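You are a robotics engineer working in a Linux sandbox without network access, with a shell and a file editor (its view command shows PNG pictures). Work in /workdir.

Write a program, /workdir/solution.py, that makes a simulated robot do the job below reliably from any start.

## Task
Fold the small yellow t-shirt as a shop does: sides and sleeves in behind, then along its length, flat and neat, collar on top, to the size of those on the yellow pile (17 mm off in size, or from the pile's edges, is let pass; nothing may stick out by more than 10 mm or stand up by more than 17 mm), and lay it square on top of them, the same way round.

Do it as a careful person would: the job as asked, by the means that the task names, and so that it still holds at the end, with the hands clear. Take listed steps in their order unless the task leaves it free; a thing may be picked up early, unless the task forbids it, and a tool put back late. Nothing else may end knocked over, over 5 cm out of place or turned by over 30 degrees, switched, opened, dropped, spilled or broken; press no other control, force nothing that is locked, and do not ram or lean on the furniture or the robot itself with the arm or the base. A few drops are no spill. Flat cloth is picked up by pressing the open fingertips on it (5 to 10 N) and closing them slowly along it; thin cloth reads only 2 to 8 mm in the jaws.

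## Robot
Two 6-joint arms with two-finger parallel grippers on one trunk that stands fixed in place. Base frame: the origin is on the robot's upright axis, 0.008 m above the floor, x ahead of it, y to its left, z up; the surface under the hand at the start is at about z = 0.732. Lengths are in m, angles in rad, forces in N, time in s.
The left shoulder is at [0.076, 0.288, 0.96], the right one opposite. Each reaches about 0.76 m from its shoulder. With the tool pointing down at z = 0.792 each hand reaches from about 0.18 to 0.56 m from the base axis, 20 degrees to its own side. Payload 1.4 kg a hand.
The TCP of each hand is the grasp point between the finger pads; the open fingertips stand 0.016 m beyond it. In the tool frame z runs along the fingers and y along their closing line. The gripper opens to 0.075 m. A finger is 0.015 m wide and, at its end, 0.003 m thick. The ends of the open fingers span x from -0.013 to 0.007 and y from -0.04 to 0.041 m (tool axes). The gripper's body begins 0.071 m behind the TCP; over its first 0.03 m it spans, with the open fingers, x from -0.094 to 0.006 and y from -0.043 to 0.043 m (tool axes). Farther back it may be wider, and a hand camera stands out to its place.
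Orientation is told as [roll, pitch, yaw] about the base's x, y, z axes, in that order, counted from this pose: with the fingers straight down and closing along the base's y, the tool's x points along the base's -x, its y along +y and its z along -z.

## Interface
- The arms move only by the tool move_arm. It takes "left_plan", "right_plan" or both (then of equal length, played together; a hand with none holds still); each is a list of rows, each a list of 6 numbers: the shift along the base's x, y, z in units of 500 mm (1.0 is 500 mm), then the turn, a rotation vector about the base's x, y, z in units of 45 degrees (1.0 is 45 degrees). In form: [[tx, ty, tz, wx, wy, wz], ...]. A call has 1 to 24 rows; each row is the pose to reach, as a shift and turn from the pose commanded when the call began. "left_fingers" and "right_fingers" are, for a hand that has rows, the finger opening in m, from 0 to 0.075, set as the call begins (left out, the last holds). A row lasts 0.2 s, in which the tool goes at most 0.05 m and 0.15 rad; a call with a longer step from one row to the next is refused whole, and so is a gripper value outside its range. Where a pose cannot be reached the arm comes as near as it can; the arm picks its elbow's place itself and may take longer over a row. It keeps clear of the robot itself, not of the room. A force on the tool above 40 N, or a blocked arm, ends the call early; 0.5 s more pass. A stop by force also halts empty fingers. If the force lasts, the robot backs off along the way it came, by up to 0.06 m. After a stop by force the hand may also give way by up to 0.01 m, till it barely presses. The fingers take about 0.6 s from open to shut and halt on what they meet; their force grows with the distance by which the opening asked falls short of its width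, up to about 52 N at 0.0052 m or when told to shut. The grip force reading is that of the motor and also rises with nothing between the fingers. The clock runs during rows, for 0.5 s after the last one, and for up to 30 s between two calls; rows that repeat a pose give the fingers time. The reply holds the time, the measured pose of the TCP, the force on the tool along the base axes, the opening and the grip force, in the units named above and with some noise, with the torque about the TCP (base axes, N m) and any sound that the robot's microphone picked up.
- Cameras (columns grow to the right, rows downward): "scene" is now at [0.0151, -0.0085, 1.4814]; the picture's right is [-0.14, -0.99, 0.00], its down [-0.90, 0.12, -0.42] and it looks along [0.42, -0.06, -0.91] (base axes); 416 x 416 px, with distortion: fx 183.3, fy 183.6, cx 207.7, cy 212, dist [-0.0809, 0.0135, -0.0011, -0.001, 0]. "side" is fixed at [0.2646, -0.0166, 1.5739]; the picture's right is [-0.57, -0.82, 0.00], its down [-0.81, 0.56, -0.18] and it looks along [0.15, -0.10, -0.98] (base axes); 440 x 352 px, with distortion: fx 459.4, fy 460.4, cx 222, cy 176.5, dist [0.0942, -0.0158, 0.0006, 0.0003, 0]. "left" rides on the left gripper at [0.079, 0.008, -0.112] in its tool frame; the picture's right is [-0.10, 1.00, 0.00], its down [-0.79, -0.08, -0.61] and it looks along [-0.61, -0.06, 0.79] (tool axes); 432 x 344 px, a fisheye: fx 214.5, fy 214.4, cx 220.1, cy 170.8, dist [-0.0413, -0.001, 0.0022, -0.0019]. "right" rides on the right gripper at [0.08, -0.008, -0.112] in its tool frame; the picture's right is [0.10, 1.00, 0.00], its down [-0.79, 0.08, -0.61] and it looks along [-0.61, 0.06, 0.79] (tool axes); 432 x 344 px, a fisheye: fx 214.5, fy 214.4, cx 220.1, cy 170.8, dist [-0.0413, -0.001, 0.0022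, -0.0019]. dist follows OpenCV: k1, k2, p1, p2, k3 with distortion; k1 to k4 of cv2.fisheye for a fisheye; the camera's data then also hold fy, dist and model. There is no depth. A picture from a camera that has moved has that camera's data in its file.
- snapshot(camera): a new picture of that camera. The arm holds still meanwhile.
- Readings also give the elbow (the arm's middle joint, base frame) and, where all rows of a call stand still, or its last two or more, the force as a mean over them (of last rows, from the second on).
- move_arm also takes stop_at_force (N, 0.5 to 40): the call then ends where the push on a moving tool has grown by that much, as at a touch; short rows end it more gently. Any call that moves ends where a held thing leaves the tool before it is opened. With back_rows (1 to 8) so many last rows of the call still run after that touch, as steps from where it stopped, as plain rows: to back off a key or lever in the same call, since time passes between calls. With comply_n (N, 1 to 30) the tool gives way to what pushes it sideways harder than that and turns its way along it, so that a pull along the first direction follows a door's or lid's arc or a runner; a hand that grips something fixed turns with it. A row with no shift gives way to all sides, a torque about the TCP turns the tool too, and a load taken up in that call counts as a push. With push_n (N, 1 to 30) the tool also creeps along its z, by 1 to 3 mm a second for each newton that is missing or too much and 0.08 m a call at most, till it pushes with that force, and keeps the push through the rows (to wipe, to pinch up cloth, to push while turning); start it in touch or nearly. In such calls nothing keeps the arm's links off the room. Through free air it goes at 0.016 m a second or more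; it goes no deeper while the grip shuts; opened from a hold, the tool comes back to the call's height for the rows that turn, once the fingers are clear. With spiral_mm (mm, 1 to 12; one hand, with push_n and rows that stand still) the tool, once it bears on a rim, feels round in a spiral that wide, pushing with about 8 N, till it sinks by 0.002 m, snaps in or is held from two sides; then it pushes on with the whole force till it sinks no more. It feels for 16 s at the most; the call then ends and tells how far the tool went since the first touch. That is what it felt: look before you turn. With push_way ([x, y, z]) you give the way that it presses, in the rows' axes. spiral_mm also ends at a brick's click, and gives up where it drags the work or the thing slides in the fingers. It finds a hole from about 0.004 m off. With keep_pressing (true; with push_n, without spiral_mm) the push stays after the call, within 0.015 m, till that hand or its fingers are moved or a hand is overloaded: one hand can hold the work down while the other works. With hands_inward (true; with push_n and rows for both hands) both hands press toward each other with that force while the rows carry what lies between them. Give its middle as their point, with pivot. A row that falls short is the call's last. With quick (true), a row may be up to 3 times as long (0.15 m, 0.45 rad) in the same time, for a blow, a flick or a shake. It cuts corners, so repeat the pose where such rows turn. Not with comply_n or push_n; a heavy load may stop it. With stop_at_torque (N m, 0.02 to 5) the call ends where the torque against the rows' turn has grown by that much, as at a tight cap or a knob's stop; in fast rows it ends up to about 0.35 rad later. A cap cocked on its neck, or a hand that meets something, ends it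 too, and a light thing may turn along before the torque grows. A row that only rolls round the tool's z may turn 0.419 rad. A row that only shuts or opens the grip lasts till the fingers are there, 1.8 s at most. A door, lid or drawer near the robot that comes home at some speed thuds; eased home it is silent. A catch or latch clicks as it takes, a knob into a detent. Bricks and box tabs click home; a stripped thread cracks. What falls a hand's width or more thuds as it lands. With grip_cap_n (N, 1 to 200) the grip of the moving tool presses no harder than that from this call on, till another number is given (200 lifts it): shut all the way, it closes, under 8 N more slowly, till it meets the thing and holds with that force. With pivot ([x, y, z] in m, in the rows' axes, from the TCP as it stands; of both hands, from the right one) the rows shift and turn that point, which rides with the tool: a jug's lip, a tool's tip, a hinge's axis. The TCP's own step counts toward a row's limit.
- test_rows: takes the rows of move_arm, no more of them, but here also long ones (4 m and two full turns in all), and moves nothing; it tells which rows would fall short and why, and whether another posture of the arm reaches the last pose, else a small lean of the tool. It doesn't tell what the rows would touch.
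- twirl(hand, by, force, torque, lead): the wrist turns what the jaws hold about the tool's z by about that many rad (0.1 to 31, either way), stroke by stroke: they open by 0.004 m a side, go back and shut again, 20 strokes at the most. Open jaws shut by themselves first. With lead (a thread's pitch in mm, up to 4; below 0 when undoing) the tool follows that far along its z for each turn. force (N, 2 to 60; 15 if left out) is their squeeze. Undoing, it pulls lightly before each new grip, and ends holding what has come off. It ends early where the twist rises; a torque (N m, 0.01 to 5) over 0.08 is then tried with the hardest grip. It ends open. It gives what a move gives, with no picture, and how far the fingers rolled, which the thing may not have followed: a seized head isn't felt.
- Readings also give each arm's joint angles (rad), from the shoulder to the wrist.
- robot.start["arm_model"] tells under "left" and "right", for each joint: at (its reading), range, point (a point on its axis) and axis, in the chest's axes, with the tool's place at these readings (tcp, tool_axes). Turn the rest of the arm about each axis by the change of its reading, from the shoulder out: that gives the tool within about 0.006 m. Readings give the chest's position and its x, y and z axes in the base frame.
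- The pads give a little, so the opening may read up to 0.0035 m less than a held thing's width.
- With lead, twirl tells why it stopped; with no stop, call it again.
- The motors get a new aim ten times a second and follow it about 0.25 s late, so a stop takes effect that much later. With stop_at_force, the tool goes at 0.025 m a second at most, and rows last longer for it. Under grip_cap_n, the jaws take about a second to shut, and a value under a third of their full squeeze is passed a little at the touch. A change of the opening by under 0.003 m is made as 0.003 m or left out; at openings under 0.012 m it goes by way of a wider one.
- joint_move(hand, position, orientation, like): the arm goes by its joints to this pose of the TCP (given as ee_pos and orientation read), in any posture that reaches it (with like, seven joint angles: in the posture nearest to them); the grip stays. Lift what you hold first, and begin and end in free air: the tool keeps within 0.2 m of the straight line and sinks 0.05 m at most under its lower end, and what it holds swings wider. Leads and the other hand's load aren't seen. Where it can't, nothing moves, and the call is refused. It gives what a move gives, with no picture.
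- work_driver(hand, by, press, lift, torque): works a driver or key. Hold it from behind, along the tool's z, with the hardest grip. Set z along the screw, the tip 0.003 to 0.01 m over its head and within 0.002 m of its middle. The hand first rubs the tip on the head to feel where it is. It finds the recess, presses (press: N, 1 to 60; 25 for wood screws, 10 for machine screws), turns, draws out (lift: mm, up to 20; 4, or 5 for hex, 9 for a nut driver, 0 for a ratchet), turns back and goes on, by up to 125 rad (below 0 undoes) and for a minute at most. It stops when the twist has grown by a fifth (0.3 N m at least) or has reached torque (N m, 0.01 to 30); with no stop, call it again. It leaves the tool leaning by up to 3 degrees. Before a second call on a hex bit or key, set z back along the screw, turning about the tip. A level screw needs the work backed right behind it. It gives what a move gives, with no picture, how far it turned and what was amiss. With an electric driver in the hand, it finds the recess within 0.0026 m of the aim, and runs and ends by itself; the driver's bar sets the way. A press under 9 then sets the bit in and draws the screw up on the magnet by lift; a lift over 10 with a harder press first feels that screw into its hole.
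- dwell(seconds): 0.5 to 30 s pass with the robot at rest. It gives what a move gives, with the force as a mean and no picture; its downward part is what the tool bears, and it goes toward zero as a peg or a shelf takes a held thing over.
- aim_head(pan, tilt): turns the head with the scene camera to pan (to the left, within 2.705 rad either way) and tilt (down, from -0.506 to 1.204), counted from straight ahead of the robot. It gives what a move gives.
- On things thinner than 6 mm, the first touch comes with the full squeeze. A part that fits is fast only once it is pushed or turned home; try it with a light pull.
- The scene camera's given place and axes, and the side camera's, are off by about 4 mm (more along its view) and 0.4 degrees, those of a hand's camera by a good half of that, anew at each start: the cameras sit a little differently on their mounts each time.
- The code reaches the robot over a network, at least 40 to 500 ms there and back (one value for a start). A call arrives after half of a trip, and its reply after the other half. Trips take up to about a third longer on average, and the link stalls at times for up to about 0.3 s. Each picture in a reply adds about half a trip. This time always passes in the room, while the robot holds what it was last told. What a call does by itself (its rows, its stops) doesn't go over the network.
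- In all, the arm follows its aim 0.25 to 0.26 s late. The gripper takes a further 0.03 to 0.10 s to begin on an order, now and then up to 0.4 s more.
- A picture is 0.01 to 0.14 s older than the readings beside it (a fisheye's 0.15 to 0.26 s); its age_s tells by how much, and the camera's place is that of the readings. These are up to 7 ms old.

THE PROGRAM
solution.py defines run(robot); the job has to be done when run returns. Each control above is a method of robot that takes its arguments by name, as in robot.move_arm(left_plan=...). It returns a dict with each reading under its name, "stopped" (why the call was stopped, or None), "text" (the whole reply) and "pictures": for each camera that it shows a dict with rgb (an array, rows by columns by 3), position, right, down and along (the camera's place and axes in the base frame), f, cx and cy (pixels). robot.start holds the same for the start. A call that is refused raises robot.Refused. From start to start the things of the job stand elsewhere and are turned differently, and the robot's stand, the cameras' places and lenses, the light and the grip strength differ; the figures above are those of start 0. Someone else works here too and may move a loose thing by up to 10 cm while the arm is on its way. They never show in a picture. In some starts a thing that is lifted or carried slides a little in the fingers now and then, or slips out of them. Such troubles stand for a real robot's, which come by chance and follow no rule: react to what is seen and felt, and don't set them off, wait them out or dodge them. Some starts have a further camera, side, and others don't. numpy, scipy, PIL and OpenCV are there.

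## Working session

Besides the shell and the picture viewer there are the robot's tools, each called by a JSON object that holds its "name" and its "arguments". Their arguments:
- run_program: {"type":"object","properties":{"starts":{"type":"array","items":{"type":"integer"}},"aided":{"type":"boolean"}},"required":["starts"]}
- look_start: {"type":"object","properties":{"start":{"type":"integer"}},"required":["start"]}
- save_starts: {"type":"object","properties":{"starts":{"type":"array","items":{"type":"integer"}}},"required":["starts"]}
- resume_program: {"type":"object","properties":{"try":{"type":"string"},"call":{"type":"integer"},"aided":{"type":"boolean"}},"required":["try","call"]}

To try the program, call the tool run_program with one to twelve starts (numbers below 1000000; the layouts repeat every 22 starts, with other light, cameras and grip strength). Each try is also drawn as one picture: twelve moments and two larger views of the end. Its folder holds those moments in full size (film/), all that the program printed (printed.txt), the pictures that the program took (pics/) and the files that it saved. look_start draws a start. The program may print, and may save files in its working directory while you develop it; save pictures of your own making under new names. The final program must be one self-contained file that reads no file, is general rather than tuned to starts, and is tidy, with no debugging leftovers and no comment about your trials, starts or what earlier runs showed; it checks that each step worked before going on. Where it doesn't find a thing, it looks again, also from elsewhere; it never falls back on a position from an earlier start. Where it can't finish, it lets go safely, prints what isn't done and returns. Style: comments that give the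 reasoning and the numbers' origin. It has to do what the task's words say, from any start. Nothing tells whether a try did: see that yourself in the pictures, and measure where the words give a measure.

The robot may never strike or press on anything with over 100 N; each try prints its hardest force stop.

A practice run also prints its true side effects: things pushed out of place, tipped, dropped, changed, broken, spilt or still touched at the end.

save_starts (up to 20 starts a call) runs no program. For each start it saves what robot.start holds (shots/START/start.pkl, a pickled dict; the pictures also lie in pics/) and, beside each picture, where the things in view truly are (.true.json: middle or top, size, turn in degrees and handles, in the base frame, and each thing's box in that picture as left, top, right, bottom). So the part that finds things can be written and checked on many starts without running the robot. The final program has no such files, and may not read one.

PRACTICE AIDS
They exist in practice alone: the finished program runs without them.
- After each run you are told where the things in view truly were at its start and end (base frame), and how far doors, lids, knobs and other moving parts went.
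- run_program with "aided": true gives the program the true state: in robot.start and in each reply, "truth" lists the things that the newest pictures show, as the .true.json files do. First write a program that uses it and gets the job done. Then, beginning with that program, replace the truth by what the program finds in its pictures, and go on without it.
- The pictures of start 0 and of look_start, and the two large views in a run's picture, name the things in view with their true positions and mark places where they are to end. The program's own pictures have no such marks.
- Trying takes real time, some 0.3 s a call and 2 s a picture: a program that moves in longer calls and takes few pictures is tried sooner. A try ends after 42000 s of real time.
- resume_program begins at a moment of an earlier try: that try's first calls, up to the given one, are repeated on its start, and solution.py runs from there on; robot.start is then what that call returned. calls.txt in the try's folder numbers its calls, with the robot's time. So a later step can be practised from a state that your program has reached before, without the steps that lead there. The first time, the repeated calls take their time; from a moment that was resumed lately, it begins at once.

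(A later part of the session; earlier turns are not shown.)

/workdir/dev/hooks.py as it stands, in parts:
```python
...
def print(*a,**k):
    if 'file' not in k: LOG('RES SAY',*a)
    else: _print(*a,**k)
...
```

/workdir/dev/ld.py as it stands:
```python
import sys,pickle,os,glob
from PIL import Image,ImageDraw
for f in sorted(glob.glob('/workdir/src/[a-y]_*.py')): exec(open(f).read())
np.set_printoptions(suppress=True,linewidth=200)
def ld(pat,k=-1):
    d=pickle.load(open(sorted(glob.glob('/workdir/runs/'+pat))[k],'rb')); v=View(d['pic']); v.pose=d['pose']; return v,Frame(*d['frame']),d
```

```bash
cd /workdir && cat src/f_fold.py
```

```text
# ---------------------------------------------------------------------------
# Folding the sides in
# ---------------------------------------------------------------------------

# side is +1 for the left of the shirt's frame and -1 for its right. Places (u, v) are written for the left.
SLEEVE_SLANT = 0.55                 # how far the pattern's sleeve points from straight out toward the hem
CUFF = np.array([0.311, 0.245])     # held at this point of the cuff, shoulder and side are drawn equally taut
CUFF_OPENING = 0.04
CUFF_END_HEADING = -0.5             # turned so, the cuff lies down without a twist
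# The cuff goes to its mirror image across CREASE. The fold's roll and the pinch use up cloth, so the folded
# edge ends about 3 mm inside that line once it lies flat, at half the pile's width.
CREASE = 0.0933
# Below the sleeves the edge is to lie a little farther in, so that the upper half will hide it.
LOWER_EDGE = 0.084
SIDE_TOLERANCE = 0.014  # so much too far out on both sides, the width is still let pass
TURNED_OVER = 0.127     # where the cloth ends inside this, a dropped sleeve has turned over onto the back
LEFT_PART = PATTERN[:13]                                # from the left hem corner up to and round the collar
HALF_OPEN = np.vstack([LEFT_PART, STRIP[-2:]])          # with only the right side folded in


def sleeve_end(view, shirt, side):
    """How far out from the shirt's middle the cloth reaches, on the line that the cuff is carried along."""
    vs = np.arange(0.07, CUFF[1] - 0.012, 0.002)
    # Within three pixels of the cuff, the fitted pattern tells its place better than this one line does.
    return np.append(vs[view.classes(shirt.at(CUFF[0], side * vs, CLOTH_EDGE)) < 0], CUFF[1])[0]


def side_excess(view, shirt, side):
    """How much too far out a side's edge lies, at the hem and at the chest; nothing while it is hidden."""
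    edge = view.trace(shirt, *[(0.02, side * 0.1), (0.25, side * 0.1)][::side], 0.005, 0.08)
    return side * np.polyval(fit_line(*edge.T), [0.02, 0.25]) - LOWER_EDGE if len(edge) >= 15 else np.zeros(2)


def sleeve_pose(rig, hand, shirt, side, place, height, share, give):
    """The pose that holds the cuff at a place, when this share of its way is done."""
    heading = shirt.yaw + side * (SLEEVE_SLANT + (CUFF_END_HEADING - SLEEVE_SLANT) * share)
    # The hand slants forward for reach; over the cloth its camera has to stay higher than over the table.
    return {hand: rig.ease(hand, shirt.at(place[0], side * place[1], height),
                           (heading, 0.45 + 0.1 * share, side * 0.15 * share), give, 0.015 + 0.022 * share)}


def sleeve_hand(rig, shirt, side):
    """The hand that reaches both the cuff and the place where it is to lie."""
    def check(hand):
        if (distance(hand, shirt.at(0.32, side * 0.23)) > PRESS_REACH
                or distance(hand, shirt.at(0.34, -side * 0.035)) > CARRY_REACH):
            raise Trouble("a sleeve is out of reach")
        sleeve_pose(rig, hand, shirt, side, (0.32, 0.23), 0.008, 0, LEVEL)
        sleeve_pose(rig, hand, shirt, side, (0.335, -0.085), 0.016, 1, LOOSE)
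        return hand

    return first_plan(check, by_nearness([0, side]))


def carry_cuff(rig, view, shirt, outline, side):
    """Carry one cuff low over the back, which rolls that whole side over. Returns the shirt's frame."""
    def pose(*where):
        return sleeve_pose(rig, hand, shirt, side, *where)

    # One fingertip comes down 4 mm beyond the cuff, so that the pinch takes both of the sleeve's layers.
    hand, out, begun = sleeve_hand(rig, shirt, side), sleeve_end(view, shirt, side), 0.0
    grip = (CUFF[0], out) + (CUFF_OPENING / 2 - 0.004) * np.array([np.sin(SLEEVE_SLANT), -np.cos(SLEEVE_SLANT)])
    if out < TURNED_OVER:   # dropped on the way: both fingertips go on the sleeve, so as not to take the back with it
        grip, begun = (CUFF[0] + 0.01, out - 0.045), 0.55
    touch = pinch(rig, view, *[pose(grip, height, begun, give)
                               for height, give in ((0.07, FREE), (0.008, LEVEL), (0.02, LOOSE))], CUFF_OPENING)
    if touch is None:
        return shirt
    # The height of the touch corrects that of the carry; the second cuff has to clear the first.
    low = np.clip(touch[0], 0.0005, 0.0125) + (0.0115 if side < 0 else 0.0175)
    shirt = fit_outline(rig.look(), outline, shirt, CLOTH_EDGE)[0]      # closing the jaws draws the shirt along
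    held = shirt.local(rig.tip(hand)[0])[:2] * [1, side]
    NOTE("pinched", side, hand[0], round(rig.gap(hand) * 1e3, 1), out * 1e3, held * 1e3)
    if begun:
        held[1] = 2 * (out + 0.006) - held[1]       # where that spot lay on the flat shirt
    arc = []
    for share in np.linspace(begun + 0.15, 1, 12):
        over = (1 - np.cos(np.pi * share)) / 2
        # A bow toward the hem keeps the side slack while it turns over; the pull at the end straightens it.
        end = held + [np.interp(over, [0, 0.35, 0.65, 0.9], [0, -0.02, -0.01, 0.013]), 2 * (CREASE - held[1]) * over]
        arc.append(pose(end, low + 0.04 * np.sin(np.pi * share), share, LOOSE))
    if carry(rig, arc, step=0.045):
        before = np.inf
        for _ in range(TRIES):
            hem, chest = side_excess(rig.look(), shirt, side)
            NOTE("edge", np.array([hem, chest]) * 1e3)
            if not 0.003 < max(hem, chest) < before - 0.002:    # a pull that gains nothing drags the whole shirt
                break
            before = max(hem, chest)
            # Taking the cuff farther across draws the edge in at the chest; toward the collar, at the hem.
            across = np.clip(1.2 * chest - 0.15 * hem, 0.0, 0.015)
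            end = end + [np.clip(0.6 * hem + 0.25 * across, 0.0, 0.015), -across]
            carry(rig, [pose(end, low, 1, FREE)])
        outward = np.array([np.sin(CUFF_END_HEADING), -np.cos(CUFF_END_HEADING)])
        release(rig, lambda way, up: pose(end + way * outward, low + up, 1, LOOSE), 0.04)
        rig.go(pose(end, low + 0.08, 1, FREE), step=0.03)
        rig.park()
    else:
        let_go(rig, [hand])
    return shirt


def fold_side(rig, shirt, side):
    """Fold one side in, the right one first, until the picture shows it done. Returns the shirt's frame."""
    def locate(view, span):
        places = [search(view, shape, shirt, CLOTH_EDGE, span) for shape in (before, after)]
        frame, share = max((fit_outline(view, outline, place, CLOTH_EDGE) for place in places), key=lambda fit: fit[1])
        NOTE("share", share * 100)
        if share < 0.2:
            raise Trouble("the shirt can't be made out")
        return frame, view

    def reach(place):
        for each in {side, 1}:
            sleeve_hand(rig, place, each)

    before, after, outline = (PATTERN, HALF_OPEN, PATTERN) if side < 0 else (HALF_OPEN, STRIP, LEFT_PART)
    for _ in range(TRIES):
        TAG("side" + "2" * (side > 0), shirt)
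        shirt, view = look_for(rig, shirt.at(0.23, 0.0), locate)
        NOTE("check", sleeve_end(view, shirt, side) * 1e3, side_excess(view, shirt, side) * 1e3)
        if max(sleeve_end(view, shirt, side) - CREASE, *side_excess(view, shirt, side)) < SIDE_TOLERANCE:
            return shirt
        moved = bring_within_reach(rig, view, shirt, before, reach, 0.0)
        if side > 0:    # the edge that is folded already helps to follow the shirt, with the shape that it really has
            folded = view.trace(shirt, (0.41, -0.09), (0.01, -0.09), CLOTH_EDGE)[::6]
            outline = np.vstack([LEFT_PART, folded, folded[-1:] * [0, 1]])
        shirt = moved or carry_cuff(rig, view, shirt, outline, side)
    raise Trouble("a side could not be folded in")


# ---------------------------------------------------------------------------
# Folding along the length
# ---------------------------------------------------------------------------

LENGTH = 0.228          # from the fold to the collar's points; drawing it onto the pile shortens it by 5 mm
LOWER_HALF = 0.168      # from the hem to the fold, which gives that length; the roll and the collar take the rest
SHOULDER_OPENING = 0.044
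# The hands slant in from the sides, where there is room for them. Their heading goes from the first to the second
# of these: the arms need the one to reach the shoulders and the other to keep clear of their beam at the hem.
SHOULDER_HEADINGS = (0.9, 1.9)
# Where the shoulders are let go, from the hem's middle. Being drawn onto the pile will shift the upper half
# by a centimetre on the lower one, so it is laid off by that much the other way.
SHOULDER_GOAL = np.array([-0.026, -0.009])
HELD_UP = 0.07          # higher than this, the folded sleeves would drop out
ARCH = 0.05


def find_strip(view, guess, span):
    """The shirt with both sides folded in, in a frame that puts its neck where the pattern has it."""
    strip = Piece(view, search(view, STRIP, guess, 0.008, span), 0.0, 0.445, 0.008)
    neck = strip.far[abs(strip.far[:, 1]) < 0.022, 0]
    if len(neck) < 3:
        raise Trouble("the collar can't be made out")
    strip = Piece(view, strip.frame.moved(np.median(neck) - NECK - 0.001, 0.0), 0.0, 0.445, 0.008)
    NOTE("strip", strip.widths * 1e3, *[SIDE[h] * 1e3 * np.interp([0.02, 0.12, 0.22, 0.32, 0.40], *strip.sides[h][::int(SIDE[h])].T) for h in HANDS])
    return strip


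def find_hem(view, guess):
    """The frame of the strip's lower half, which lies flat while the shoulders are held up."""
    sides = [view.trace(guess, *[(0.015, side * 0.088), (0.2, side * 0.088)][::side], 0.008) for side in (1, -1)]
    frame = guess
    if min(map(len, sides)) > 20:
        slope, offset = np.mean([fit_line(*edge.T) for edge in sides], axis=0)
        frame = guess.moved(0.0, offset, np.arctan(slope))
    hem = view.trace(frame, (0.0, -0.07), (0.0, 0.07), 0.005)
    if len(hem) > 8:
        frame = frame.moved(np.median(hem[:, 0]), 0.0)
    NOTE("hem", list(map(len, sides)), len(hem), guess.local(frame.origin)[:2] * 1e3, np.degrees(frame.yaw - guess.yaw))
    return frame


def shoulder_poses(rig, middle, v, heights, share, give):
    """Both hands' poses, v to either side of a frame's origin, when this share of their way is done."""
    heading = np.interp(share, (0.0, 0.5), SHOULDER_HEADINGS)
    return {hand: rig.ease(hand, middle.at(0.0, SIDE[hand] * v, height),
                           (middle.yaw - SIDE[hand] * heading, 0.65, 0.0), give)
            for hand, height in zip(HANDS, heights + np.zeros(2))}


def shoulder_arc(rig, start, goal, v, low):
    """From where the shoulders are held up, in a flat arch to where they are let go."""
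    arc, (u, aside, _) = [], goal.local(start.origin)
    for share in np.linspace(0, 1, 12):
        over = (1 - np.cos(np.pi * share)) / 2
        askew = max(0.0, 1 - 2 * over)          # halfway, the hands are in line with the lower half
        middle = goal.moved(u * (1 - over), askew * aside, askew * (start.yaw - goal.yaw))
        height = HELD_UP * (1 - share) + low * share + ARCH * np.sin(np.pi * share)
        arc.append(shoulder_poses(rig, middle, v, height, 0.1 + 0.9 * over, FREE if share < 0.5 else LOOSE))
    return arc


def carry_shoulders(rig, strip):
    """Lay the upper half back over the lower one, which brings the front up.

    Returns the folded shirt's frame, or None if the strip still lies open.
    """
    # The far fingertips come down on the shoulder seams, 2 cm in from the sides.
    frame, v = strip.frame, strip.widths[1] / 2 - 0.021
    seam = np.interp([v, -v], *strip.far[::-1, ::-1].T).clip(0.41, 0.436).mean()
    grip = frame.moved(seam - SHOULDER_OPENING / 2 * np.sin(SHOULDER_HEADINGS[0]), 0.0)
    touch = pinch(rig, strip.view, shoulder_poses(rig, grip, v + 0.02, 0.07, 0, FREE),
                  shoulder_poses(rig, grip, v, 0.012, 0, LEVEL), shoulder_poses(rig, grip, v, 0.025, 0.05, LOOSE),
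                  SHOULDER_OPENING)
    if touch is None:
        return None
    low = 0.023 + touch.clip(0.003, 0.011)
    # A pull straightens the strip, and brings its hem onto the table, into sight and away from the beam.
    us = np.arange(-0.05, 0.12, 0.005)
    beside = frame.at(us[:, None], [-0.11, 0.11])
    hidden = ((strip.view.classes(beside) == 0) | (beside[..., 0] < BEAM_HALF[0] + 0.075)).any(1)
    pull = np.clip(max(us[hidden], default=-0.1) + 0.03, 0.01, 0.08)
    NOTE("shoulders", seam * 1e3, "pull", pull * 1e3, frame.origin[:2] * 1e3)
    pull, lift = first_plan(lambda way: (way, [
        shoulder_poses(rig, grip.moved(way * s, 0.0), v, HELD_UP * (0.4 + 0.6 * s), 0.1 * s, FREE)
        for s in (0.3, 0.6, 1.0)]), pull - np.array([0.0, 0.01, 0.02]))
    # Lifting also draws the hem along, by 0.4 of the height.
    held, frame, slack = grip.moved(pull, 0.0), frame.moved(pull + 0.4 * HELD_UP, 0.0), 0.0
    while carry(rig, lift, step=0.04):
        frame = find_hem(rig.look(), frame)
        goal = frame.moved(*SHOULDER_GOAL).moved(slack, 0.0)
        arc = shoulder_arc(rig, held, goal, v, low)
        if not carry(rig, arc[1:], **SWIFT):
            done = rig.progress(arc)
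            if done < 9 and any(holding(rig, [hand]) for hand in HANDS):
                rig.follow(arc[done::-1])       # the hand that still holds takes the upper half back
                break
            rig.follow(arc[done:])
        TAG("cend", frame.moved(0.305, 0, np.pi))
        fold = rig.look().trace(frame, (LOWER_HALF, 0.06), (LOWER_HALF, -0.06), 0.02, 0.06)[:, 0]
        excess = LOWER_HALF - np.median(fold) if len(fold) > 8 else 0.0
        NOTE("fold", len(fold), excess * 1e3, HEM(frame))
        if excess > 0.012 and not slack and holding(rig, HANDS):
            print("The upper half came out too long; laying it over again.")
            lift, slack = arc[-2::-1], 2 * excess
            continue
        outward = np.array([-np.sin(SHOULDER_HEADINGS[1]), -np.cos(SHOULDER_HEADINGS[1])])
        release(rig, lambda way, up: shoulder_poses(rig, goal.moved(way * outward[0], 0.0), v + way * outward[1],
                                                    low + up, 1, LOOSE), 0.03)
        rig.go(shoulder_poses(rig, goal.moved(0.04, 0.0), v + 0.03, 0.13, 1, FREE), step=0.03)
        rig.park()
        return frame.moved(LOWER_HALF - LENGTH / 2, 0.0, np.pi)
    rig.go(shoulder_poses(rig, held, v, low, 0.1, FREE))
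    let_go(rig, HANDS)
    return None


def fold_length(rig, frame):
    def reach(place):
        if max(distance(hand, place.at(0.422, 0.07 * SIDE[hand])) for hand in HANDS) > PRESS_REACH:
            raise Trouble("a shoulder is out of reach")
        if place.origin[0] < BEAM_HALF[0] + 0.013:
            raise Trouble("the hem lies under the arms' beam")
        shoulder_poses(rig, place.moved(0.422, 0.0), 0.07, 0.012, 0, LEVEL)

    for _ in range(TRIES):
        TAG("strip", frame)
        strip = look_for(rig, frame.at(0.23, 0.0), lambda view, span: find_strip(view, frame, span))
        TAG("len", strip.frame)
        frame = bring_within_reach(rig, strip.view, strip.frame, STRIP, reach, 0.02)
        if frame is None:
            frame, packet = strip.frame, carry_shoulders(rig, strip)
            if packet:
                return packet
    raise Trouble("the shoulders could not be laid over")
```

```bash
cd /workdir && time python3 dev/steer.py 065 066 067 069 070 071 > /tmp/steer_all.txt; cp /tmp/steer.pkl /tmp/steer_all.pkl; python3 - <<'E'
import re
rows=[]
for l in open('/tmp/steer_all.txt'):
    if '|' not in l: print(l); continue
    s=int(l.split()[0].split('start')[1]); rows.append((s%22,l.rstrip()))
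for L,l in sorted(rows): print('%2d'%L,l[:3],l[9:])
E
```

```text
 0 066 922460 102:-39/-16  71: 22/ 16  44:-17/ -4  15: -0/  2  -5: -5/ -1 | emb  -1  -2  0.6 out   3  -2  1.7 y0 -1.1
 0 069 439186  97:-38/ -2  78:-66/-23  46:-53/-24  15:-17/ -8  -5: -3/ -2 | emb  -2  -3 -5.1 out   2  -3 -1.8 y0 -5.6
 1 065 113235  93:-30/ 17 101:-114/-39  76:-95/-47  37:-39/-25   8: 13/  1  -2: 14/  4  -5: -2/  1 | emb  -8   1  0.2 out   1   3  1.8 y0 4.7
 1 065 513943  92:-31/  9  83:-99/-37  57:-83/-37  21:-40/-19   8:-14/ -9  -4:  2/ -1 | emb  -1  -1 -6.1 out   3  -2 -4.3 y0 -5.9
 1 065 813385  94:-37/ 16  97:-113/-31  70:-114/-45  33:-85/-39   5:-25/-15  -5: -6/ -7 | emb  -4  -5 -2.8 out   3  -5  0.4 y0 -3.7
 1 065 821635  88:-39/ 14  93:-118/-42  66:-106/-45  28:-58/-25  10:-26/-10  -3:-22/ -6  -9:  9/ 10 | emb -10   7 -4.7 out  -3   6 -0.1 y0 -4.2
 1 065 823637  91:-38/ 21 102:-121/-34  81:-120/-50  41:-83/-40   6:-17/ -6  -2:-18/ -5  -9:  4/  5 | emb  -8   4 -3.0 out   0   2 -0.4 y0 -0.9
 1 065 826211  94:-34/ 17 101:-115/-29  73:-115/-46  35:-88/-40   5:-23/-12  -4:-16/ -7  -9:  1/  1 | emb  -5   0 -4.7 out   2  -1 -0.3 y0 -3.7
 1 067 319573  95:-37/ 21 106:-122/-32  87:-122/-50  47:-91/-43   5:-21/-11  -3:-14/ -7  -7: -2/ -1 | emb  -6  -2 -2.2 out   2  -3 -1.0 y0 -1.0
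 1 069 479249  84:-36/ 21  96:-117/-31  82:-131/-53  40:-98/-45   9:-35/-15  -3:-27/-11 -10:  4/  4 | emb  -8   3 -1.0 out  -1   4  1.4 y0 -2.4
 1 070 362825  88:-37/ 16  95:-118/-41  70:-105/-47  30:-57/-29   6: -8/ -4  -3:  2/  1 | emb  -2   1 -3.5 out   6   0 -2.1 y0 -0.7
 1 070 946617  91:-36/ 20 104:-122/-32  81:-121/-49  42:-97/-48   3:-14/-10  -5: -6/ -5 | emb  -2  -5 -3.5 out   5  -4 -1.4 y0 0.3
 1 071 349713  98:-39/ 14  98:-107/-33  68:-96/-36  35:-80/-35   5:-27/-11  -2:-19/ -8  -7: -1/  0 | emb  -8  -1 -1.8 out   3  -2 -0.0 y0 -0.5
 2 066 762544  96:-31/ -2  71:-56/-25  39:-32/-18  10:  2/  0  -3: -1/ -0 | emb  -2   0  0.3 out   1   0  0.6 y0 0.4
 2 069 299686 100:-42/ -9  73:-27/-10  43:-16/ -7  16:  4/  4  -5: -0/  3 | emb  -0   1 -4.1 out  -1   0 -2.7 y0 -1.6
 2 071 532490 100:-34/ -5  74:-41/-16  43:-33/-16  12: -3/ -2   1:-17/ -8  -6:  2/ -1 | emb  -4  -2 -5.2 out  -3  -1 -1.0 y0 -3.3
 3 066 743647 100:-33/  2  77:-46/-16  47:-43/-20  18:-10/ -7   6:  1/  0  -4: -1/ -0 | emb  -2  -2  0.5 out   2  -0  2.9 y0 -3.2
 3 069 638091 102:-39/-16  67: 11/ 10  44:-26/-13  14: 16/  8  -2: -6/ -2 | emb   3  -1 -3.0 out   7   0  2.3 y0 -6.6
 3 071 187289 102:-38/-13  67: -2/  2  41:-18/ -7  12: -0/ -1   2:-19/ -8  -6:  0/ -3 | emb  -3  -4 -0.9 out  -0  -2  0.1 y0 -2.6
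 4 065 982062  96:-40/  2  82:-82/-27  52:-71/-32  17:-28/-15   6: -3/ -5  -5: 14/  5  -7: -2/  2 | emb  -7  -0 -1.5 out  -2  -1  0.4 y0 -2.8
 4 067 843000 106:-38/-10  79:-13/  0  49:-28/-11  20: -4/ -1   9: -1/ -0  -5:  8/  3  -8: -4/  1 | emb  -8  -0 -3.6 out  -7  -1 -0.6 y0 -8.9
 4 069 212392  98:-40/ -8  72:-35/-10  42:-37/-15  12:-12/ -6  -3: -3/ -2 | emb  -0  -5 -3.6 out   4  -4  0.2 y0 -3.7
 5 065 925391  98:-33/ -7  73:-35/ -9  45:-44/-18  14:-17/ -7  -4:-11/ -5  -8:  5/ -0 | emb -10  -3 -4.3 out  -7  -2  0.7 y0 -3.8
 5 067 46865 100:-38/-21  77: 42/ 30  51:-27/ -3  22:-20/ -3  10:-25/ -6  -3:-26/ -9  -9:  2/  1 | emb  -8  -3 -2.6 out  -4  -0  0.9 y0 -3.4
 5 069 955751 101:-39/ -9  73:-30/ -9  45:-32/-14  18: -4/ -2   8: -4/ -2  -5:  9/  3 -10: -4/  1 | emb -11  -4 -3.5 out  -7  -2 -2.2 y0 -2.3
 5 070 181681 100:-39/-23  78: 49/ 33  54:-21/  1  26:-25/ -5   7:-29/ -9  -8:  8/  6 | emb  -6   0 -7.1 out  -5  -0 -5.1 y0 -4.5
 5 071 285851  94:-37/ -1  74:-71/-31  44:-38/-19  16: -3/ -1   7:  3/  2  -2:-18/ -5  -4:  3/  1 | emb  -7  -3 -0.8 out  -2   0  0.9 y0 -1.1
 6 065 906252  98:-32/  2  81:-70/-27  47:-53/-24  14:-24/ -5  -3:-29/ -5 -12: 14/ 16 | emb -11  11 -1.1 out  -6   8 -1.0 y0 -1.7
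 6 067 466890 105:-34/ -6  79:-27/-10  51:-35/-16  19: -8/ -0   8:-11/ -1  -5:-13/ -1 -11:  9/  7 | emb  -9   6 -2.7 out  -3   4 -1.6 y0 -4.9
 6 069 448256  98:-35/ -1  77:-59/-19  49:-56/-26  13:-16/ -1  -2:-32/ -7 -12: 13/ 16 | emb -10  12 -2.5 out  -5  10 -0.9 y0 -1.5
 6 070 505368 100:-33/ -6  72:-31/ -4  44:-47/-17  14:-28/ -8  -9:  9/ 13 | emb  -9  10 -1.0 out  -1   9  1.0 y0 -0.5
 6 070 559664  99:-33/  7  88:-80/-30  52:-58/-22  19:-32/ -9   7:-21/ -3  -8:  7/ 11 | emb  -6   6  2.5 out  -2   6  1.4 y0 2.3
 6 071 422428 100:-31/  7  99:-104/-44  68:-79/-47  31:-26/-21   2: -3/ -3  -2:-16/ -4  -7:  8/  4 | emb  -4   2 -1.5 out   1   5 -0.1 y0 -1.0
 6 071 863660  95:-33/ 13 101:-123/-36  76:-124/-54  49:-110/-63   0: -8/-12  -0:-32/-18  -5: -7/-11 | emb  -2 -17 -6.4 out   1 -13 -3.5 y0 -1.8
 7 066 685857 100:-38/ -9  71:-25/ -8  43:-24/-11  15:  6/  3   6:  4/  2  -5: 18/  8  -9: -5/  1 | emb  -8  -1 -6.1 out  -5  -3 -2.4 y0 -4.9
 7 067 85059 100:-38/ -6  74:-39/-17  43:-25/-13  13:  7/  3  -3:  0/  1 | emb  -2  -1 -2.1 out   2  -2  0.9 y0 -4.8
 7 069 597461 100:-38/-16  70: 10/ 13  47:-36/-14  15: -1/  1  -4: -9/ -4  -6:  1/ -1 | emb  -4  -3 -4.0 out  -1  -2 -1.5 y0 -4.9
 8 066 886938  97:-40/ -4  75:-56/-20  44:-44/-18  14:-19/ -6  -5:-12/ -3  -7:  3/  3 | emb  -6   0 -3.1 out  -2  -0  0.5 y0 -3.9
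 8 069 400738 102:-40/ -7  74:-43/-18  46:-31/-16  17:  5/  2   9: -1/  0  -4:  6/  3 | emb  -1   2 -4.6 out   3   2 -0.9 y0 -4.4
 9 066 437391 103:-42/-21  74: 40/ 25  49:-17/ -6  19: 12/  9  10:-11/ -3  -3: -3/ -1 | emb   1  -2 -0.7 out   2  -2  0.0 y0 -2.7
 9 067 122439  95:-38/ -3  74:-62/-23  43:-41/-18  13:-15/ -5  -3:-13/ -3  -5: -1/  1 | emb  -3  -0 -2.0 out   1   0  0.3 y0 -4.1
 9 069 864829 100:-39/-11  70:-19/ -7  40:-21/-11  10:  2/  2  -2: -7/ -2 | emb  -0  -3 -1.7 out   3  -2  2.0 y0 -5.8
10 066 340856 102:-32/ -8  73:-26/-11  43:-21/-11  12: -1/ -2  -3:  2/ -1 | emb   1  -3 -8.5 out   3  -4 -2.3 y0 -6.4
10 069 517054  99:-36/-16  69: 21/ 15  42:-23/ -9  14:  6/  5  -4:-14/ -4  -7:  6/  4 | emb  -6   1 -6.6 out  -2   1 -2.1 y0 -6.9
11 066 139997  97:-41/ -6  74:-48/-17  43:-36/-16  14: -7/ -1  -4: -6/ -0 | emb  -3  -1 -3.1 out   2   0  2.7 y0 -6.1
11 069 872971  95:-38/ -8  69:-40/-19  38:-16/ -9  11: -1/ -1  -5:  5/  2 | emb  -2  -1 -5.0 out   3   1 -1.9 y0 -1.0
12 066 151240 101:-38/ -2  78:-63/-26  50:-42/-23  16:  4/ -2  10: 10/  1  -3: 28/  9  -9: -7/ -2  -9:  4/ -2  -9: -6/ -2 | emb -12  -6  0.3 out  -9  -4 -1.7 y0 -1.0
12 070 112828 103:-37/ -6  76:-34/ -7  49:-42/-15  18:-22/ -9   7: -9/ -4  -3: -3/ -2 | emb  -2  -4 -3.3 out   2  -4  1.4 y0 -4.4
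13 065 750763 101:-41/ -3  79:-66/-25  48:-57/-26  14:-20/-10  -4: -8/ -4  -7:  1/  1 | emb  -2  -3 -3.4 out   1  -3 -0.8 y0 -1.7
13 067 892597  99:-41/ -4  76:-65/-24  48:-53/-25  17:-15/ -7  -3: -8/ -3  -7:  1/  2 | emb  -1  -0  1.1 out   3   1  0.8 y0 -1.4
13 071 776767 101:-38/ -7  74:-38/-13  45:-36/-15  14: -7/ -1   0:-14/ -3  -8:  5/  6 | emb  -2   4 -1.0 out   0   3 -1.0 y0 -3.4
14 065 684676 100:-31/  2  80:-68/-25  49:-53/-27  14: -9/  1   1:-26/ -7 -10: 11/ 12 | emb  -5   9 -0.8 out  -2   8  1.1 y0 -5.2
14 067 670552 103:-34/-10  75:-14/  0  47:-33/-12  19:-17/ -4   8:-17/ -4  -4:-24/ -7 -11: 12/ 11 | emb -15   5 -4.1 out  -9   3 -0.6 y0 -4.6
14 070 30264 100:-35/  3  85:-76/-28  51:-51/-21  19:-29/-10   6:-17/ -4  -6:  3/  5 | emb  -2   2  1.0 out   2   2  1.9 y0 -1.7
14 070 698888 100:-32/ -6  74:-34/ -9  44:-42/-17  17:-22/ -6   7:-24/ -5 -12: 16/ 17 | emb  -9  13 -0.2 out  -5  10  0.7 y0 -2.8
14 071 138086 104:-35/ -4  88:-77/-39  58:-47/-27  25:-28/-19   4: -8/ -8  -0:-23/-11  -5: -1/ -3 | emb  -4  -5  0.6 out  -2  -4  1.4 y0 -3.5
14 071 743658 100:-32/ -7  82:-63/-35  49:-32/-16  21:-38/-19   5:-25/-13  -3:-16/ -8  -8:  1/  0 | emb  -6  -3  0.7 out  -3  -3  1.9 y0 -1.4
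15 066 207277  99:-36/  1  82:-75/-26  55:-65/-29  23:-34/-16   9:-11/ -8  -3:  4/ -0 | emb  -4   4 -2.7 out  -2   2 -0.2 y0 -5.7
16 066 535408  94:-41/  6  86:-101/-34  57:-91/-40  22:-41/-19   8:-12/ -6  -3: -5/ -1 | emb   1  -3 -5.4 out   5  -3  1.2 y0 -7.0
16 070 946038  98:-42/ -9  70:-34/-16  39:-18/-11  11: 12/  6  -5: -4/ -1 | emb   0  -1 -2.9 out   2  -0  0.3 y0 -4.2
16 071 67248  99:-38/ -7  73:-45/-16  46:-41/-19  16: -8/ -5   6: -5/ -3  -1:-16/ -7  -5:  3/ -1 | emb  -4  -3 -5.0 out  -2  -2 -1.8 y0 -4.8
17 065 292683  95:-31/  9  92:-96/-40  59:-64/-31  23:-24/-13   7:  1/ -2  -4:  6/  1 | emb   1   2 -3.7 out   5   1 -1.0 y0 -4.5
17 067 315827  97:-36/  5  77:-89/-32  55:-71/-31  19:-25/-13   7: -2/ -2  -4: 10/  4  -6: -4/  0 | emb  -4   0 -5.1 out   2  -0 -0.9 y0 -5.5
18 066 582204 100:-38/-18  71: 24/ 16  44:-19/ -6  15: -5/ -1   7: -4/ -1  -4:  2/  0 | emb  -0  -0 -1.5 out   1  -1  1.3 y0 -4.2
19 067 741507 103:-35/-10  70:-17/ -5  38:-29/-13  12:  3/  0  -5:  2/  0 | emb  -1   1 -3.7 out   3   1 -1.1 y0 -1.8
19 070 320801 101:-39/-11  69:-19/ -7  41:-25/-13  10:  7/  2  -4: -1/  0 | emb   0   1 -4.3 out   3  -1 -1.6 y0 -3.4
20 067 182950 101:-35/  2  82:-77/-29  56:-59/-27  22:-22/-10   8: -7/ -3  -4:  2/  1 | emb  -1  -2 -6.2 out   1  -3 -2.5 y0 -5.1
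20 071 565376  97:-37/ -2  76:-57/-22  44:-41/-20  13: -9/ -4  -1:-20/-10  -6: -3/ -4 | emb  -4  -4 -4.1 out   0  -3 -0.5 y0 -5.2
21 067 977701  96:-40/-10  69:-30/ -7  41:-44/-17  10:-16/ -4  -2:-20/ -6  -7:  9/  6 | emb  -5   4 -4.0 out  -0   3 -0.6 y0 -3.9
21 070 676125 103:-41/-12  73:-12/  2  47:-35/-13  15: -9/ -4   8: -3/ -2  -4: -0/ -0 | emb  -1   1 -1.9 out   3   3  2.7 y0 -4.4
21 071 858241 101:-40/-10  71:-23/ -4  44:-36/-14  14:-10/ -5  -1:-18/ -8  -5: -0/ -2 | emb  -3  -4 -0.8 out   0  -3  0.5 y0 -4.4
real	0m37.764s
user	0m36.726s
sys	0m1.087s
```

```bash
cd /workdir && cat dev/clean.py; ls dev; sed -n 1,60p dev/s16.py
```

```text
"""clean.py RUN: replay the calibration of a clean try, then show pile / packet / end from above"""
import sys
ARGS=sys.argv[1:]
__name__='x'
exec(open('/workdir/dev/recal.py').read())
from multiprocessing import Pool
def view_of(rig,f):
    v=View(pic(f)); cam='right' if 'right' in os.path.basename(f) else 'left'
    A=rot(rot_vector(v.told[1]@MOUNT[cam][1].T)); rd=(v.told[0]-A@MOUNT[cam][0],A)
    v.pose=rig.cal.camera_pose(cam,v,rd); v.warmth[:]=1; v.tip=rig.cal.true_pose(cam,*rd)[0]; return v
def top(v,P,h,label):
    q=0.0008; g=0.14-np.arange(int(0.28/q))*q; hh=0.12-np.arange(int(0.24/q))*q
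    uv=v.project(P.at(g[:,None],hh,h)).astype(np.float32); a=cv2.remap(v.lens['rgb'],uv[...,0],uv[...,1],2).astype(np.float32); a*=190/np.percentile(a[...,0],80)
    y=a.mean(2); a=(a+3*(cv2.GaussianBlur(y,(0,0),1)-cv2.GaussianBlur(y,(0,0),6))[...,None]).clip(0,255).astype(np.uint8)
    for u,w in outline_points(FOLDED,0.008)[0]: cv2.circle(a,(int((0.12-w)/q),int((0.14-u)/q)),1,(0,0,255),-1)
    cv2.putText(a,label,(3,12),0,0.45,(255,0,255)); return a
def one(d):
    s=d.split('start')[1]; rig=Fake(d); c=d+'/cal.pkl'
    if os.path.exists(c): rig.cal.errors,rig.cal.table=pickle.load(open(c,'rb'))
    else:
        calibrate(rig); pickle.dump((rig.cal.errors,rig.cal.table),open(c,'wb'))
    fs=[f for f in sorted(glob.glob(d+'/pics/*.png')) if ('right' in os.path.basename(f) or 'left' in os.path.basename(f)) and int(os.path.basename(f)[:3])>54]
    vs=[v for v in (view_of(rig,f) for f in fs) if v.tip[2]-rig.cal.table>0.15]
    def guess(v):
        p,A=v.pose; return p
    # pile pictures: the first, and the third from last
    def pile_of(v):
        best=(None,0)
        g=Frame(*v.tip[:2],rig.cal.table+0.04,-1.5)
        g=search(v,FOLDED,g,PILE_EDGE,0.25,np.pi/2,0.008)
        return fit_pile(v,g)
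    P,sh=pile_of(vs[-3])
    try: K=measure_packet(vs[-1],P)
    except Trouble as e: return s+' '+str(e),[top(vs[-1],P,0.018,s)]*2
    L=P.local(K.frame.origin)*1e3
    g=search(vs[-2],PACKET,Frame(*vs[-2].tip[:2],rig.cal.table,P.yaw+0.5),0.012,0.25,0.8,0.008)
    K0=measure_packet(vs[-2],g)
    cs=np.array([[1,1],[1,-1],[-1,-1],[-1,1]])/2
    off=(P.local(K.frame.at(*(cs*[K.length,K.widths.mean()]).T))[:,:2]-cs*np.ptp(FOLDED,axis=0))*1e3
    txt='%s pile %s %.1f | du %3.0f dv %3.0f yaw %4.1f | size %3.0f x %3.0f/%3.0f (before %3.0f x %3.0f/%3.0f slant %.2f emb %s) emb %s off %.0f'%(s,(P.origin*1e3).round().astype(int),np.degrees(P.yaw)-90,L[0],L[1],np.degrees(wrap(K.frame.yaw-P.yaw)),K.length*1e3,*K.widths*1e3,K0.length*1e3,*K0.widths*1e3,wrap(K0.frame.yaw-P.yaw),(K0.emblem*1e3).round().astype(int),(K.emblem*1e3).round().astype(int),abs(off).max())
    return txt,[top(vs[-2],K0.frame,0.018,s+' before'),top(vs[-1],P,0.018,s)]
ds=sorted(glob.glob(f'/workdir/runs/{ARGS[0]}_start*'),key=lambda s:int(s.split('start')[1]))
R=[one(d) for d in ds]
for t,_ in R: print(t)
for k,n in ((0,'b'),(1,'a')):
    ims=[r[1][k] for r in R]; ims+=[ims[0]*0]*(-len(ims)%6)
    Image.fromarray(np.vstack([np.hstack(ims[k:k+6]) for k in range(0,len(ims),6)])).save(f'/tmp/{n}.png')
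base.py
bias.py
calan.py
calan2.py
calan3.py
caltest.py
cam.py
ce.py
clean.py
col.py
colfit.py
crop.py
dbg.py
dr.py
e1.py
e2.py
e3.py
e4.py
e5.py
e6.py
e7.py
e8.py
edge.py
env.py
fan.py
feas.py
feas2.py
fin.py
final.sh
flat.py
fo.py
g.sh
hooks.py
inj.py
kin.py
kin0.py
land.py
last.sh
lay.py
ld.py
low.py
mk.sh
mont.py
new.py
p1.py
p2.py
p3.py
p4.py
pat.py
pf.py
pf2.py
plate.py
pm.py
prof.py
psize.py
rdrag.py
recal.py
s1.py
s10.py
s11.py
s12.py
s13.py
s14.py
s15.py
s16.py
s17.py
s18.py
s19.py
s2.py
s20.py
s3.py
s4.py
s5.py
s6.py
s7.py
s8.py
s9.py
seq.py
sfit.py
snag.py
ssim.py
stack.sh
steer.py
sub.py
sum.sh
t1.py
t2.py
t3.py
tips.py
tmpl.py
top.py
tops.sh
trk.py
trk2.py
trk3.py
v.py
vw.py
w.sh
wide.py
x0.py
x1.py
x2.py
x3.py
x4.py
yaw.py
zoom.py
import sys
src=open('/workdir/dev/clean.py').read().split("ds=sorted")[0]; exec(src)
def sil(v,F,h):
    g=np.stack(np.meshgrid(*[np.arange(-150,151)*1e-3]*2,indexing='ij'),-1)
    m=np.nan_to_num(v.sample(v.yellow,v.project(F.at(g[...,0],g[...,1],h))),nan=-1)>0
    m=cv2.morphologyEx(np.uint8(m),cv2.MORPH_OPEN,np.ones((4,4),np.uint8))
    n,lab,st,_=cv2.connectedComponentsWithStats(m); return g[lab==1+st[1:,4].argmax()]*1e3
for r in ARGS:
  for d in sorted(glob.glob(f'/workdir/runs/{r}_start*')):
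    rig=Fake(d); rig.cal.errors,rig.cal.table=pickle.load(open(d+'/cal.pkl','rb'))
    fs=[f for f in sorted(glob.glob(d+'/pics/*.png')) if ('right' in os.path.basename(f) or 'left' in os.path.basename(f)) and int(os.path.basename(f)[:3])>54]
    vs=[v for v in (view_of(rig,f) for f in fs) if v.tip[2]-rig.cal.table>0.15]
    v=vs[-3]; P,sh=fit_pile(v,search(v,FOLDED,Frame(*v.tip[:2],rig.cal.table+0.04,-1.5),PILE_EDGE,0.25,np.pi/2,0.008))
    try:
        a,b=sil(v,P,PILE_EDGE),sil(vs[-1],P,0.016)
        over=np.concatenate([a.min(0)-b.min(0),b.max(0)-a.max(0)])
        rect=lambda p:np.sort(cv2.minAreaRect(np.float32(p))[1])
        print(d[-16:].rjust(16),'pile',np.ptp(a,axis=0),'over fold,right,collar,left',over.round(),'max %.0f'%abs(over).max(),'size+',(rect(b)-rect(a)).round())
    except Exception as e: print(d,e)
```

View /workdir/runs/071_start776767/film.png

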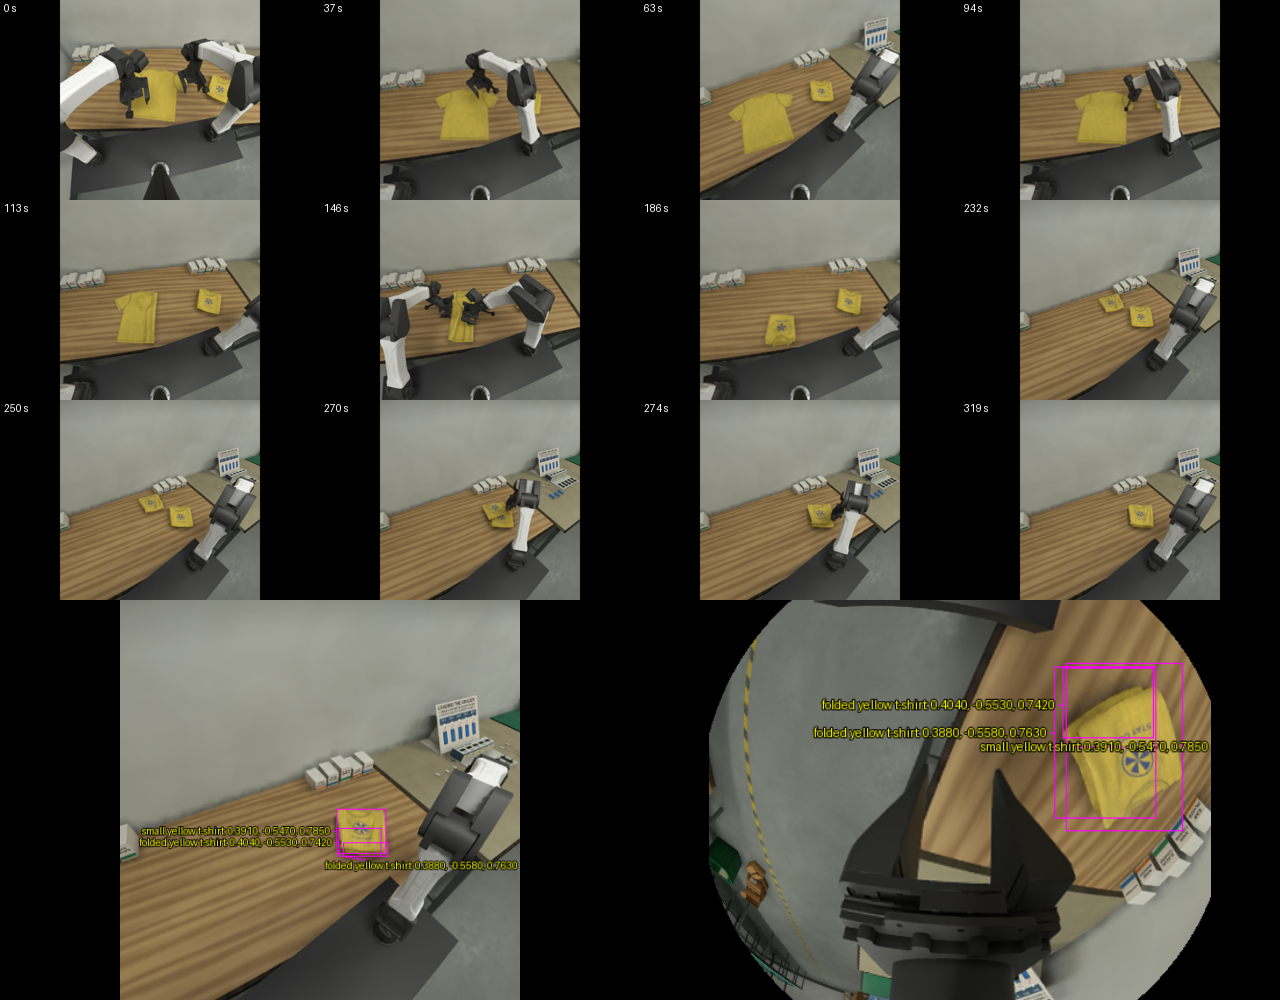

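```bash
cd /workdir && cat dev/recal.py; cat dev/s20.py | head -60; cat dev/wide.py | head -60; sed -n 1,200p runs/071_start776767/calls.txt | cut -c1-100 | sed -n 55,150p
```

```text
"""recal.py RUN START : replay the calibration on a try's saved pictures"""
exec(open('/workdir/dev/ld.py').read())
import json
def NOTE(*a): print(*a)
def pic(f): d=json.load(open(f[:-4]+'.json')); d['rgb']=np.array(Image.open(f).convert('RGB')); d['file']=f; return d
S0=pickle.load(open('/workdir/shots/0/start.pkl','rb')); MOUNT={}
for h in HANDS:
    A=Rotation.from_euler('xyz',S0[h+'_orientation']).as_matrix()@DOWN; p,R=View(S0['pictures'][h]).told; MOUNT[h]=(A.T@(p-S0[h+'_ee_pos']),A.T@R)
class Fake(Rig):
    def __init__(s,d):
        s.files=[f for f in sorted(glob.glob(d+'/pics/*.png')) if '/000_' not in f]; s.cal=Calibration(); s.pile=None; s.rd={}; s.views=[]
    def face(s,p): pass
    def travel(s,*a,**k): pass
    def park(s,*a): pass
    def reading(s,h): return s.rd[h]
    def look(s,camera='scene'):
        while camera not in s.files[0]: s.files.pop(0)
        v=View(pic(s.files.pop(0))); s.views.append(v)
        if camera in HANDS: A=rot(rot_vector(v.told[1]@MOUNT[camera][1].T)); s.rd[camera]=(v.told[0]-A@MOUNT[camera][0],A)
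        v.pose=s.cal.camera_pose(camera,v,s.rd.get(camera)); return v
if __name__=='__main__':
    rig=Fake(f'/workdir/runs/{sys.argv[1]}_start{sys.argv[2]}')
    m,so,di=Calibration.match,Calibration.solve,disturbed
    def match(v,s): r=m(v,s); print(os.path.basename(v.lens['file'])[:5],r and len(r[0]),end=' '); return r
    def solve(s,*a): r=so(s,*a); print('misfit %.2f'%r[1]); return r
    def disturbed(*a): print('disturbed',di(*a)); raise KeyError
    Calibration.match,Calibration.solve=staticmethod(match),solve
    try: calibrate(rig)
    except (KeyError,Trouble): pass
import sys
sys.argv=['x']
exec(open('/workdir/dev/clean.py').read().split("ds=sorted")[0])
R={'scene':[],'hand':[]}; N={'scene':[],'hand':[]}
for d in sorted(glob.glob('/workdir/runs/0[5-7]*_start*')):
    if os.path.exists(d+'/log.txt'): continue
    for kind,f in (('scene',d+'/pics/003_scene.png'),('hand',sorted(glob.glob(d+'/pics/*left.png'))[1]),('hand',sorted(glob.glob(d+'/pics/*right.png'))[1]),('hand',sorted(glob.glob(d+'/pics/*right.png'))[4])):
        if not os.path.exists(f): continue
        rgb=np.float32(Image.open(f).convert('RGB')); r,g,b=np.moveaxis(np.log(cv2.GaussianBlur(rgb,(0,0),0.6)+12),-1,0); w=r-b; t=2*g-r-b
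        cloth=(t>0.4)&(w>0.35); c8=cv2.morphologyEx(np.uint8(cloth),cv2.MORPH_OPEN,np.ones((5,5)))
        ring=(cv2.dilate(c8,np.ones((25,25)))>0)&(cv2.dilate(c8,np.ones((9,9)))==0)
        wood=np.median(w[ring]); bright=r>np.median(r[ring])-0.5; grey=bright&(w<wood-0.2)&(t<0.3)
        R[kind].append((np.median(w[cloth]),wood,np.percentile(w[ring&(w>wood-0.25)],3),np.median(w[grey]) if grey.sum()>200 else np.nan,np.percentile(w[grey],90) if grey.sum()>200 else np.nan)); N[kind].append(f)
np.set_printoptions(suppress=True,precision=2,linewidth=200)
for k in R:
    A=np.array(R[k]); print(k,'cloth wood wood3% grey grey90'); print(np.nanpercentile(A,[0,1,5,50,95,99,100],axis=0))
    for j in (1,2,4):
        ok=np.isfinite(A[:,j]); p=np.polyfit(A[ok,0],A[ok,j],1); e=A[ok,j]-np.polyval(p,A[ok,0]); print(j,p,'res sd %.3f min %.2f max %.2f'%(e.std(),e.min(),e.max()))
    print([N[k][i][14:] for i in np.argsort(A[:,1])[[0,1,2,-2,-1]]])
exec(open('/workdir/dev/ld.py').read())
ims=[]; N=int(os.environ.get('W',260))
for f in sys.argv[1:]:
    v,F,d=ld(f.split('runs/')[1]); r=0.66/N
    uv=v.project(F.at(0.53-np.arange(N)[:,None]*r,0.33-np.arange(N)*r,0.006)).astype(np.float32); a=cv2.remap(d['pic']['rgb'],uv[...,0],uv[...,1],2); a=(a*(210/np.percentile(a[...,0],90))).clip(0,255).astype(np.uint8); cv2.putText(a,f.split('start')[1][:-4],(3,10),0,0.35,(255,0,255)); ims.append(a)
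n=1560//N
Image.fromarray(np.vstack([np.hstack((ims+[ims[0]*0]*n)[k:k+min(n,len(ims))]) for k in range(0,len(ims),n)])).save('/tmp/a.png')
55 73.3 s move_arm
56 75.3 s move_arm
57 77.1 s move_arm
58 78.9 s move_arm
59 84.3 s move_arm
60 84.4 s snapshot
61 88.4 s move_arm
62 88.5 s snapshot
63 90.0 s move_arm
64 91.6 s move_arm
65 93.2 s move_arm
66 94.2 s move_arm
67 94.3 s snapshot
68 97.4 s move_arm
69 97.5 s snapshot
70 103.2 s move_arm
71 105.2 s move_arm
72 106.4 s move_arm
73 111.8 s move_arm
74 113.0 s move_arm
75 113.1 s snapshot
76 113.3 s snapshot
77 118.3 s move_arm
78 118.4 s snapshot
79 119.9 s move_arm
80 121.5 s move_arm
81 123.3 s move_arm
82 124.3 s move_arm
83 124.4 s snapshot
84 127.7 s move_arm
85 127.8 s snapshot
86 128.7 s move_arm
87 128.8 s snapshot
88 129.9 s move_arm
89 131.9 s move_arm
90 133.1 s move_arm
91 138.6 s move_arm
92 140.2 s move_arm
93 140.2 s snapshot
94 140.5 s snapshot
95 141.2 s test_rows
96 146.4 s move_arm
97 146.5 s snapshot
98 148.0 s move_arm
99 150.0 s move_arm
100 152.2 s move_arm
101 154.0 s move_arm
102 159.2 s move_arm
103 159.3 s snapshot
104 164.8 s move_arm
105 164.9 s snapshot
106 166.5 s move_arm
107 168.1 s move_arm
108 170.3 s move_arm
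109 171.3 s move_arm
110 173.4 s move_arm
111 173.4 s snapshot
112 176.5 s move_arm
113 176.6 s snapshot
114 177.6 s move_arm
115 179.4 s move_arm
116 180.8 s move_arm
117 186.3 s move_arm
118 187.3 s move_arm
119 188.6 s aim_head
120 188.7 s snapshot
121 189.0 s test_rows
122 194.5 s move_arm
123 195.5 s move_arm
124 195.6 s snapshot
125 197.1 s move_arm
126 199.1 s move_arm
127 204.5 s move_arm
128 206.7 s move_arm
129 208.5 s move_arm
130 213.3 s move_arm
131 213.4 s snapshot
132 213.7 s test_rows
133 218.3 s move_arm
134 218.4 s snapshot
135 219.9 s move_arm
136 221.9 s move_arm
137 226.1 s move_arm
138 227.9 s move_arm
139 232.4 s move_arm
140 232.4 s snapshot
141 233.8 s aim_head
142 233.9 s snapshot
143 236.6 s move_arm
144 236.7 s snapshot
145 239.2 s move_arm
146 240.6 s aim_head
147 245.0 s move_arm
148 245.1 s snapshot
149 249.4 s move_arm
150 249.5 s snapshot
```

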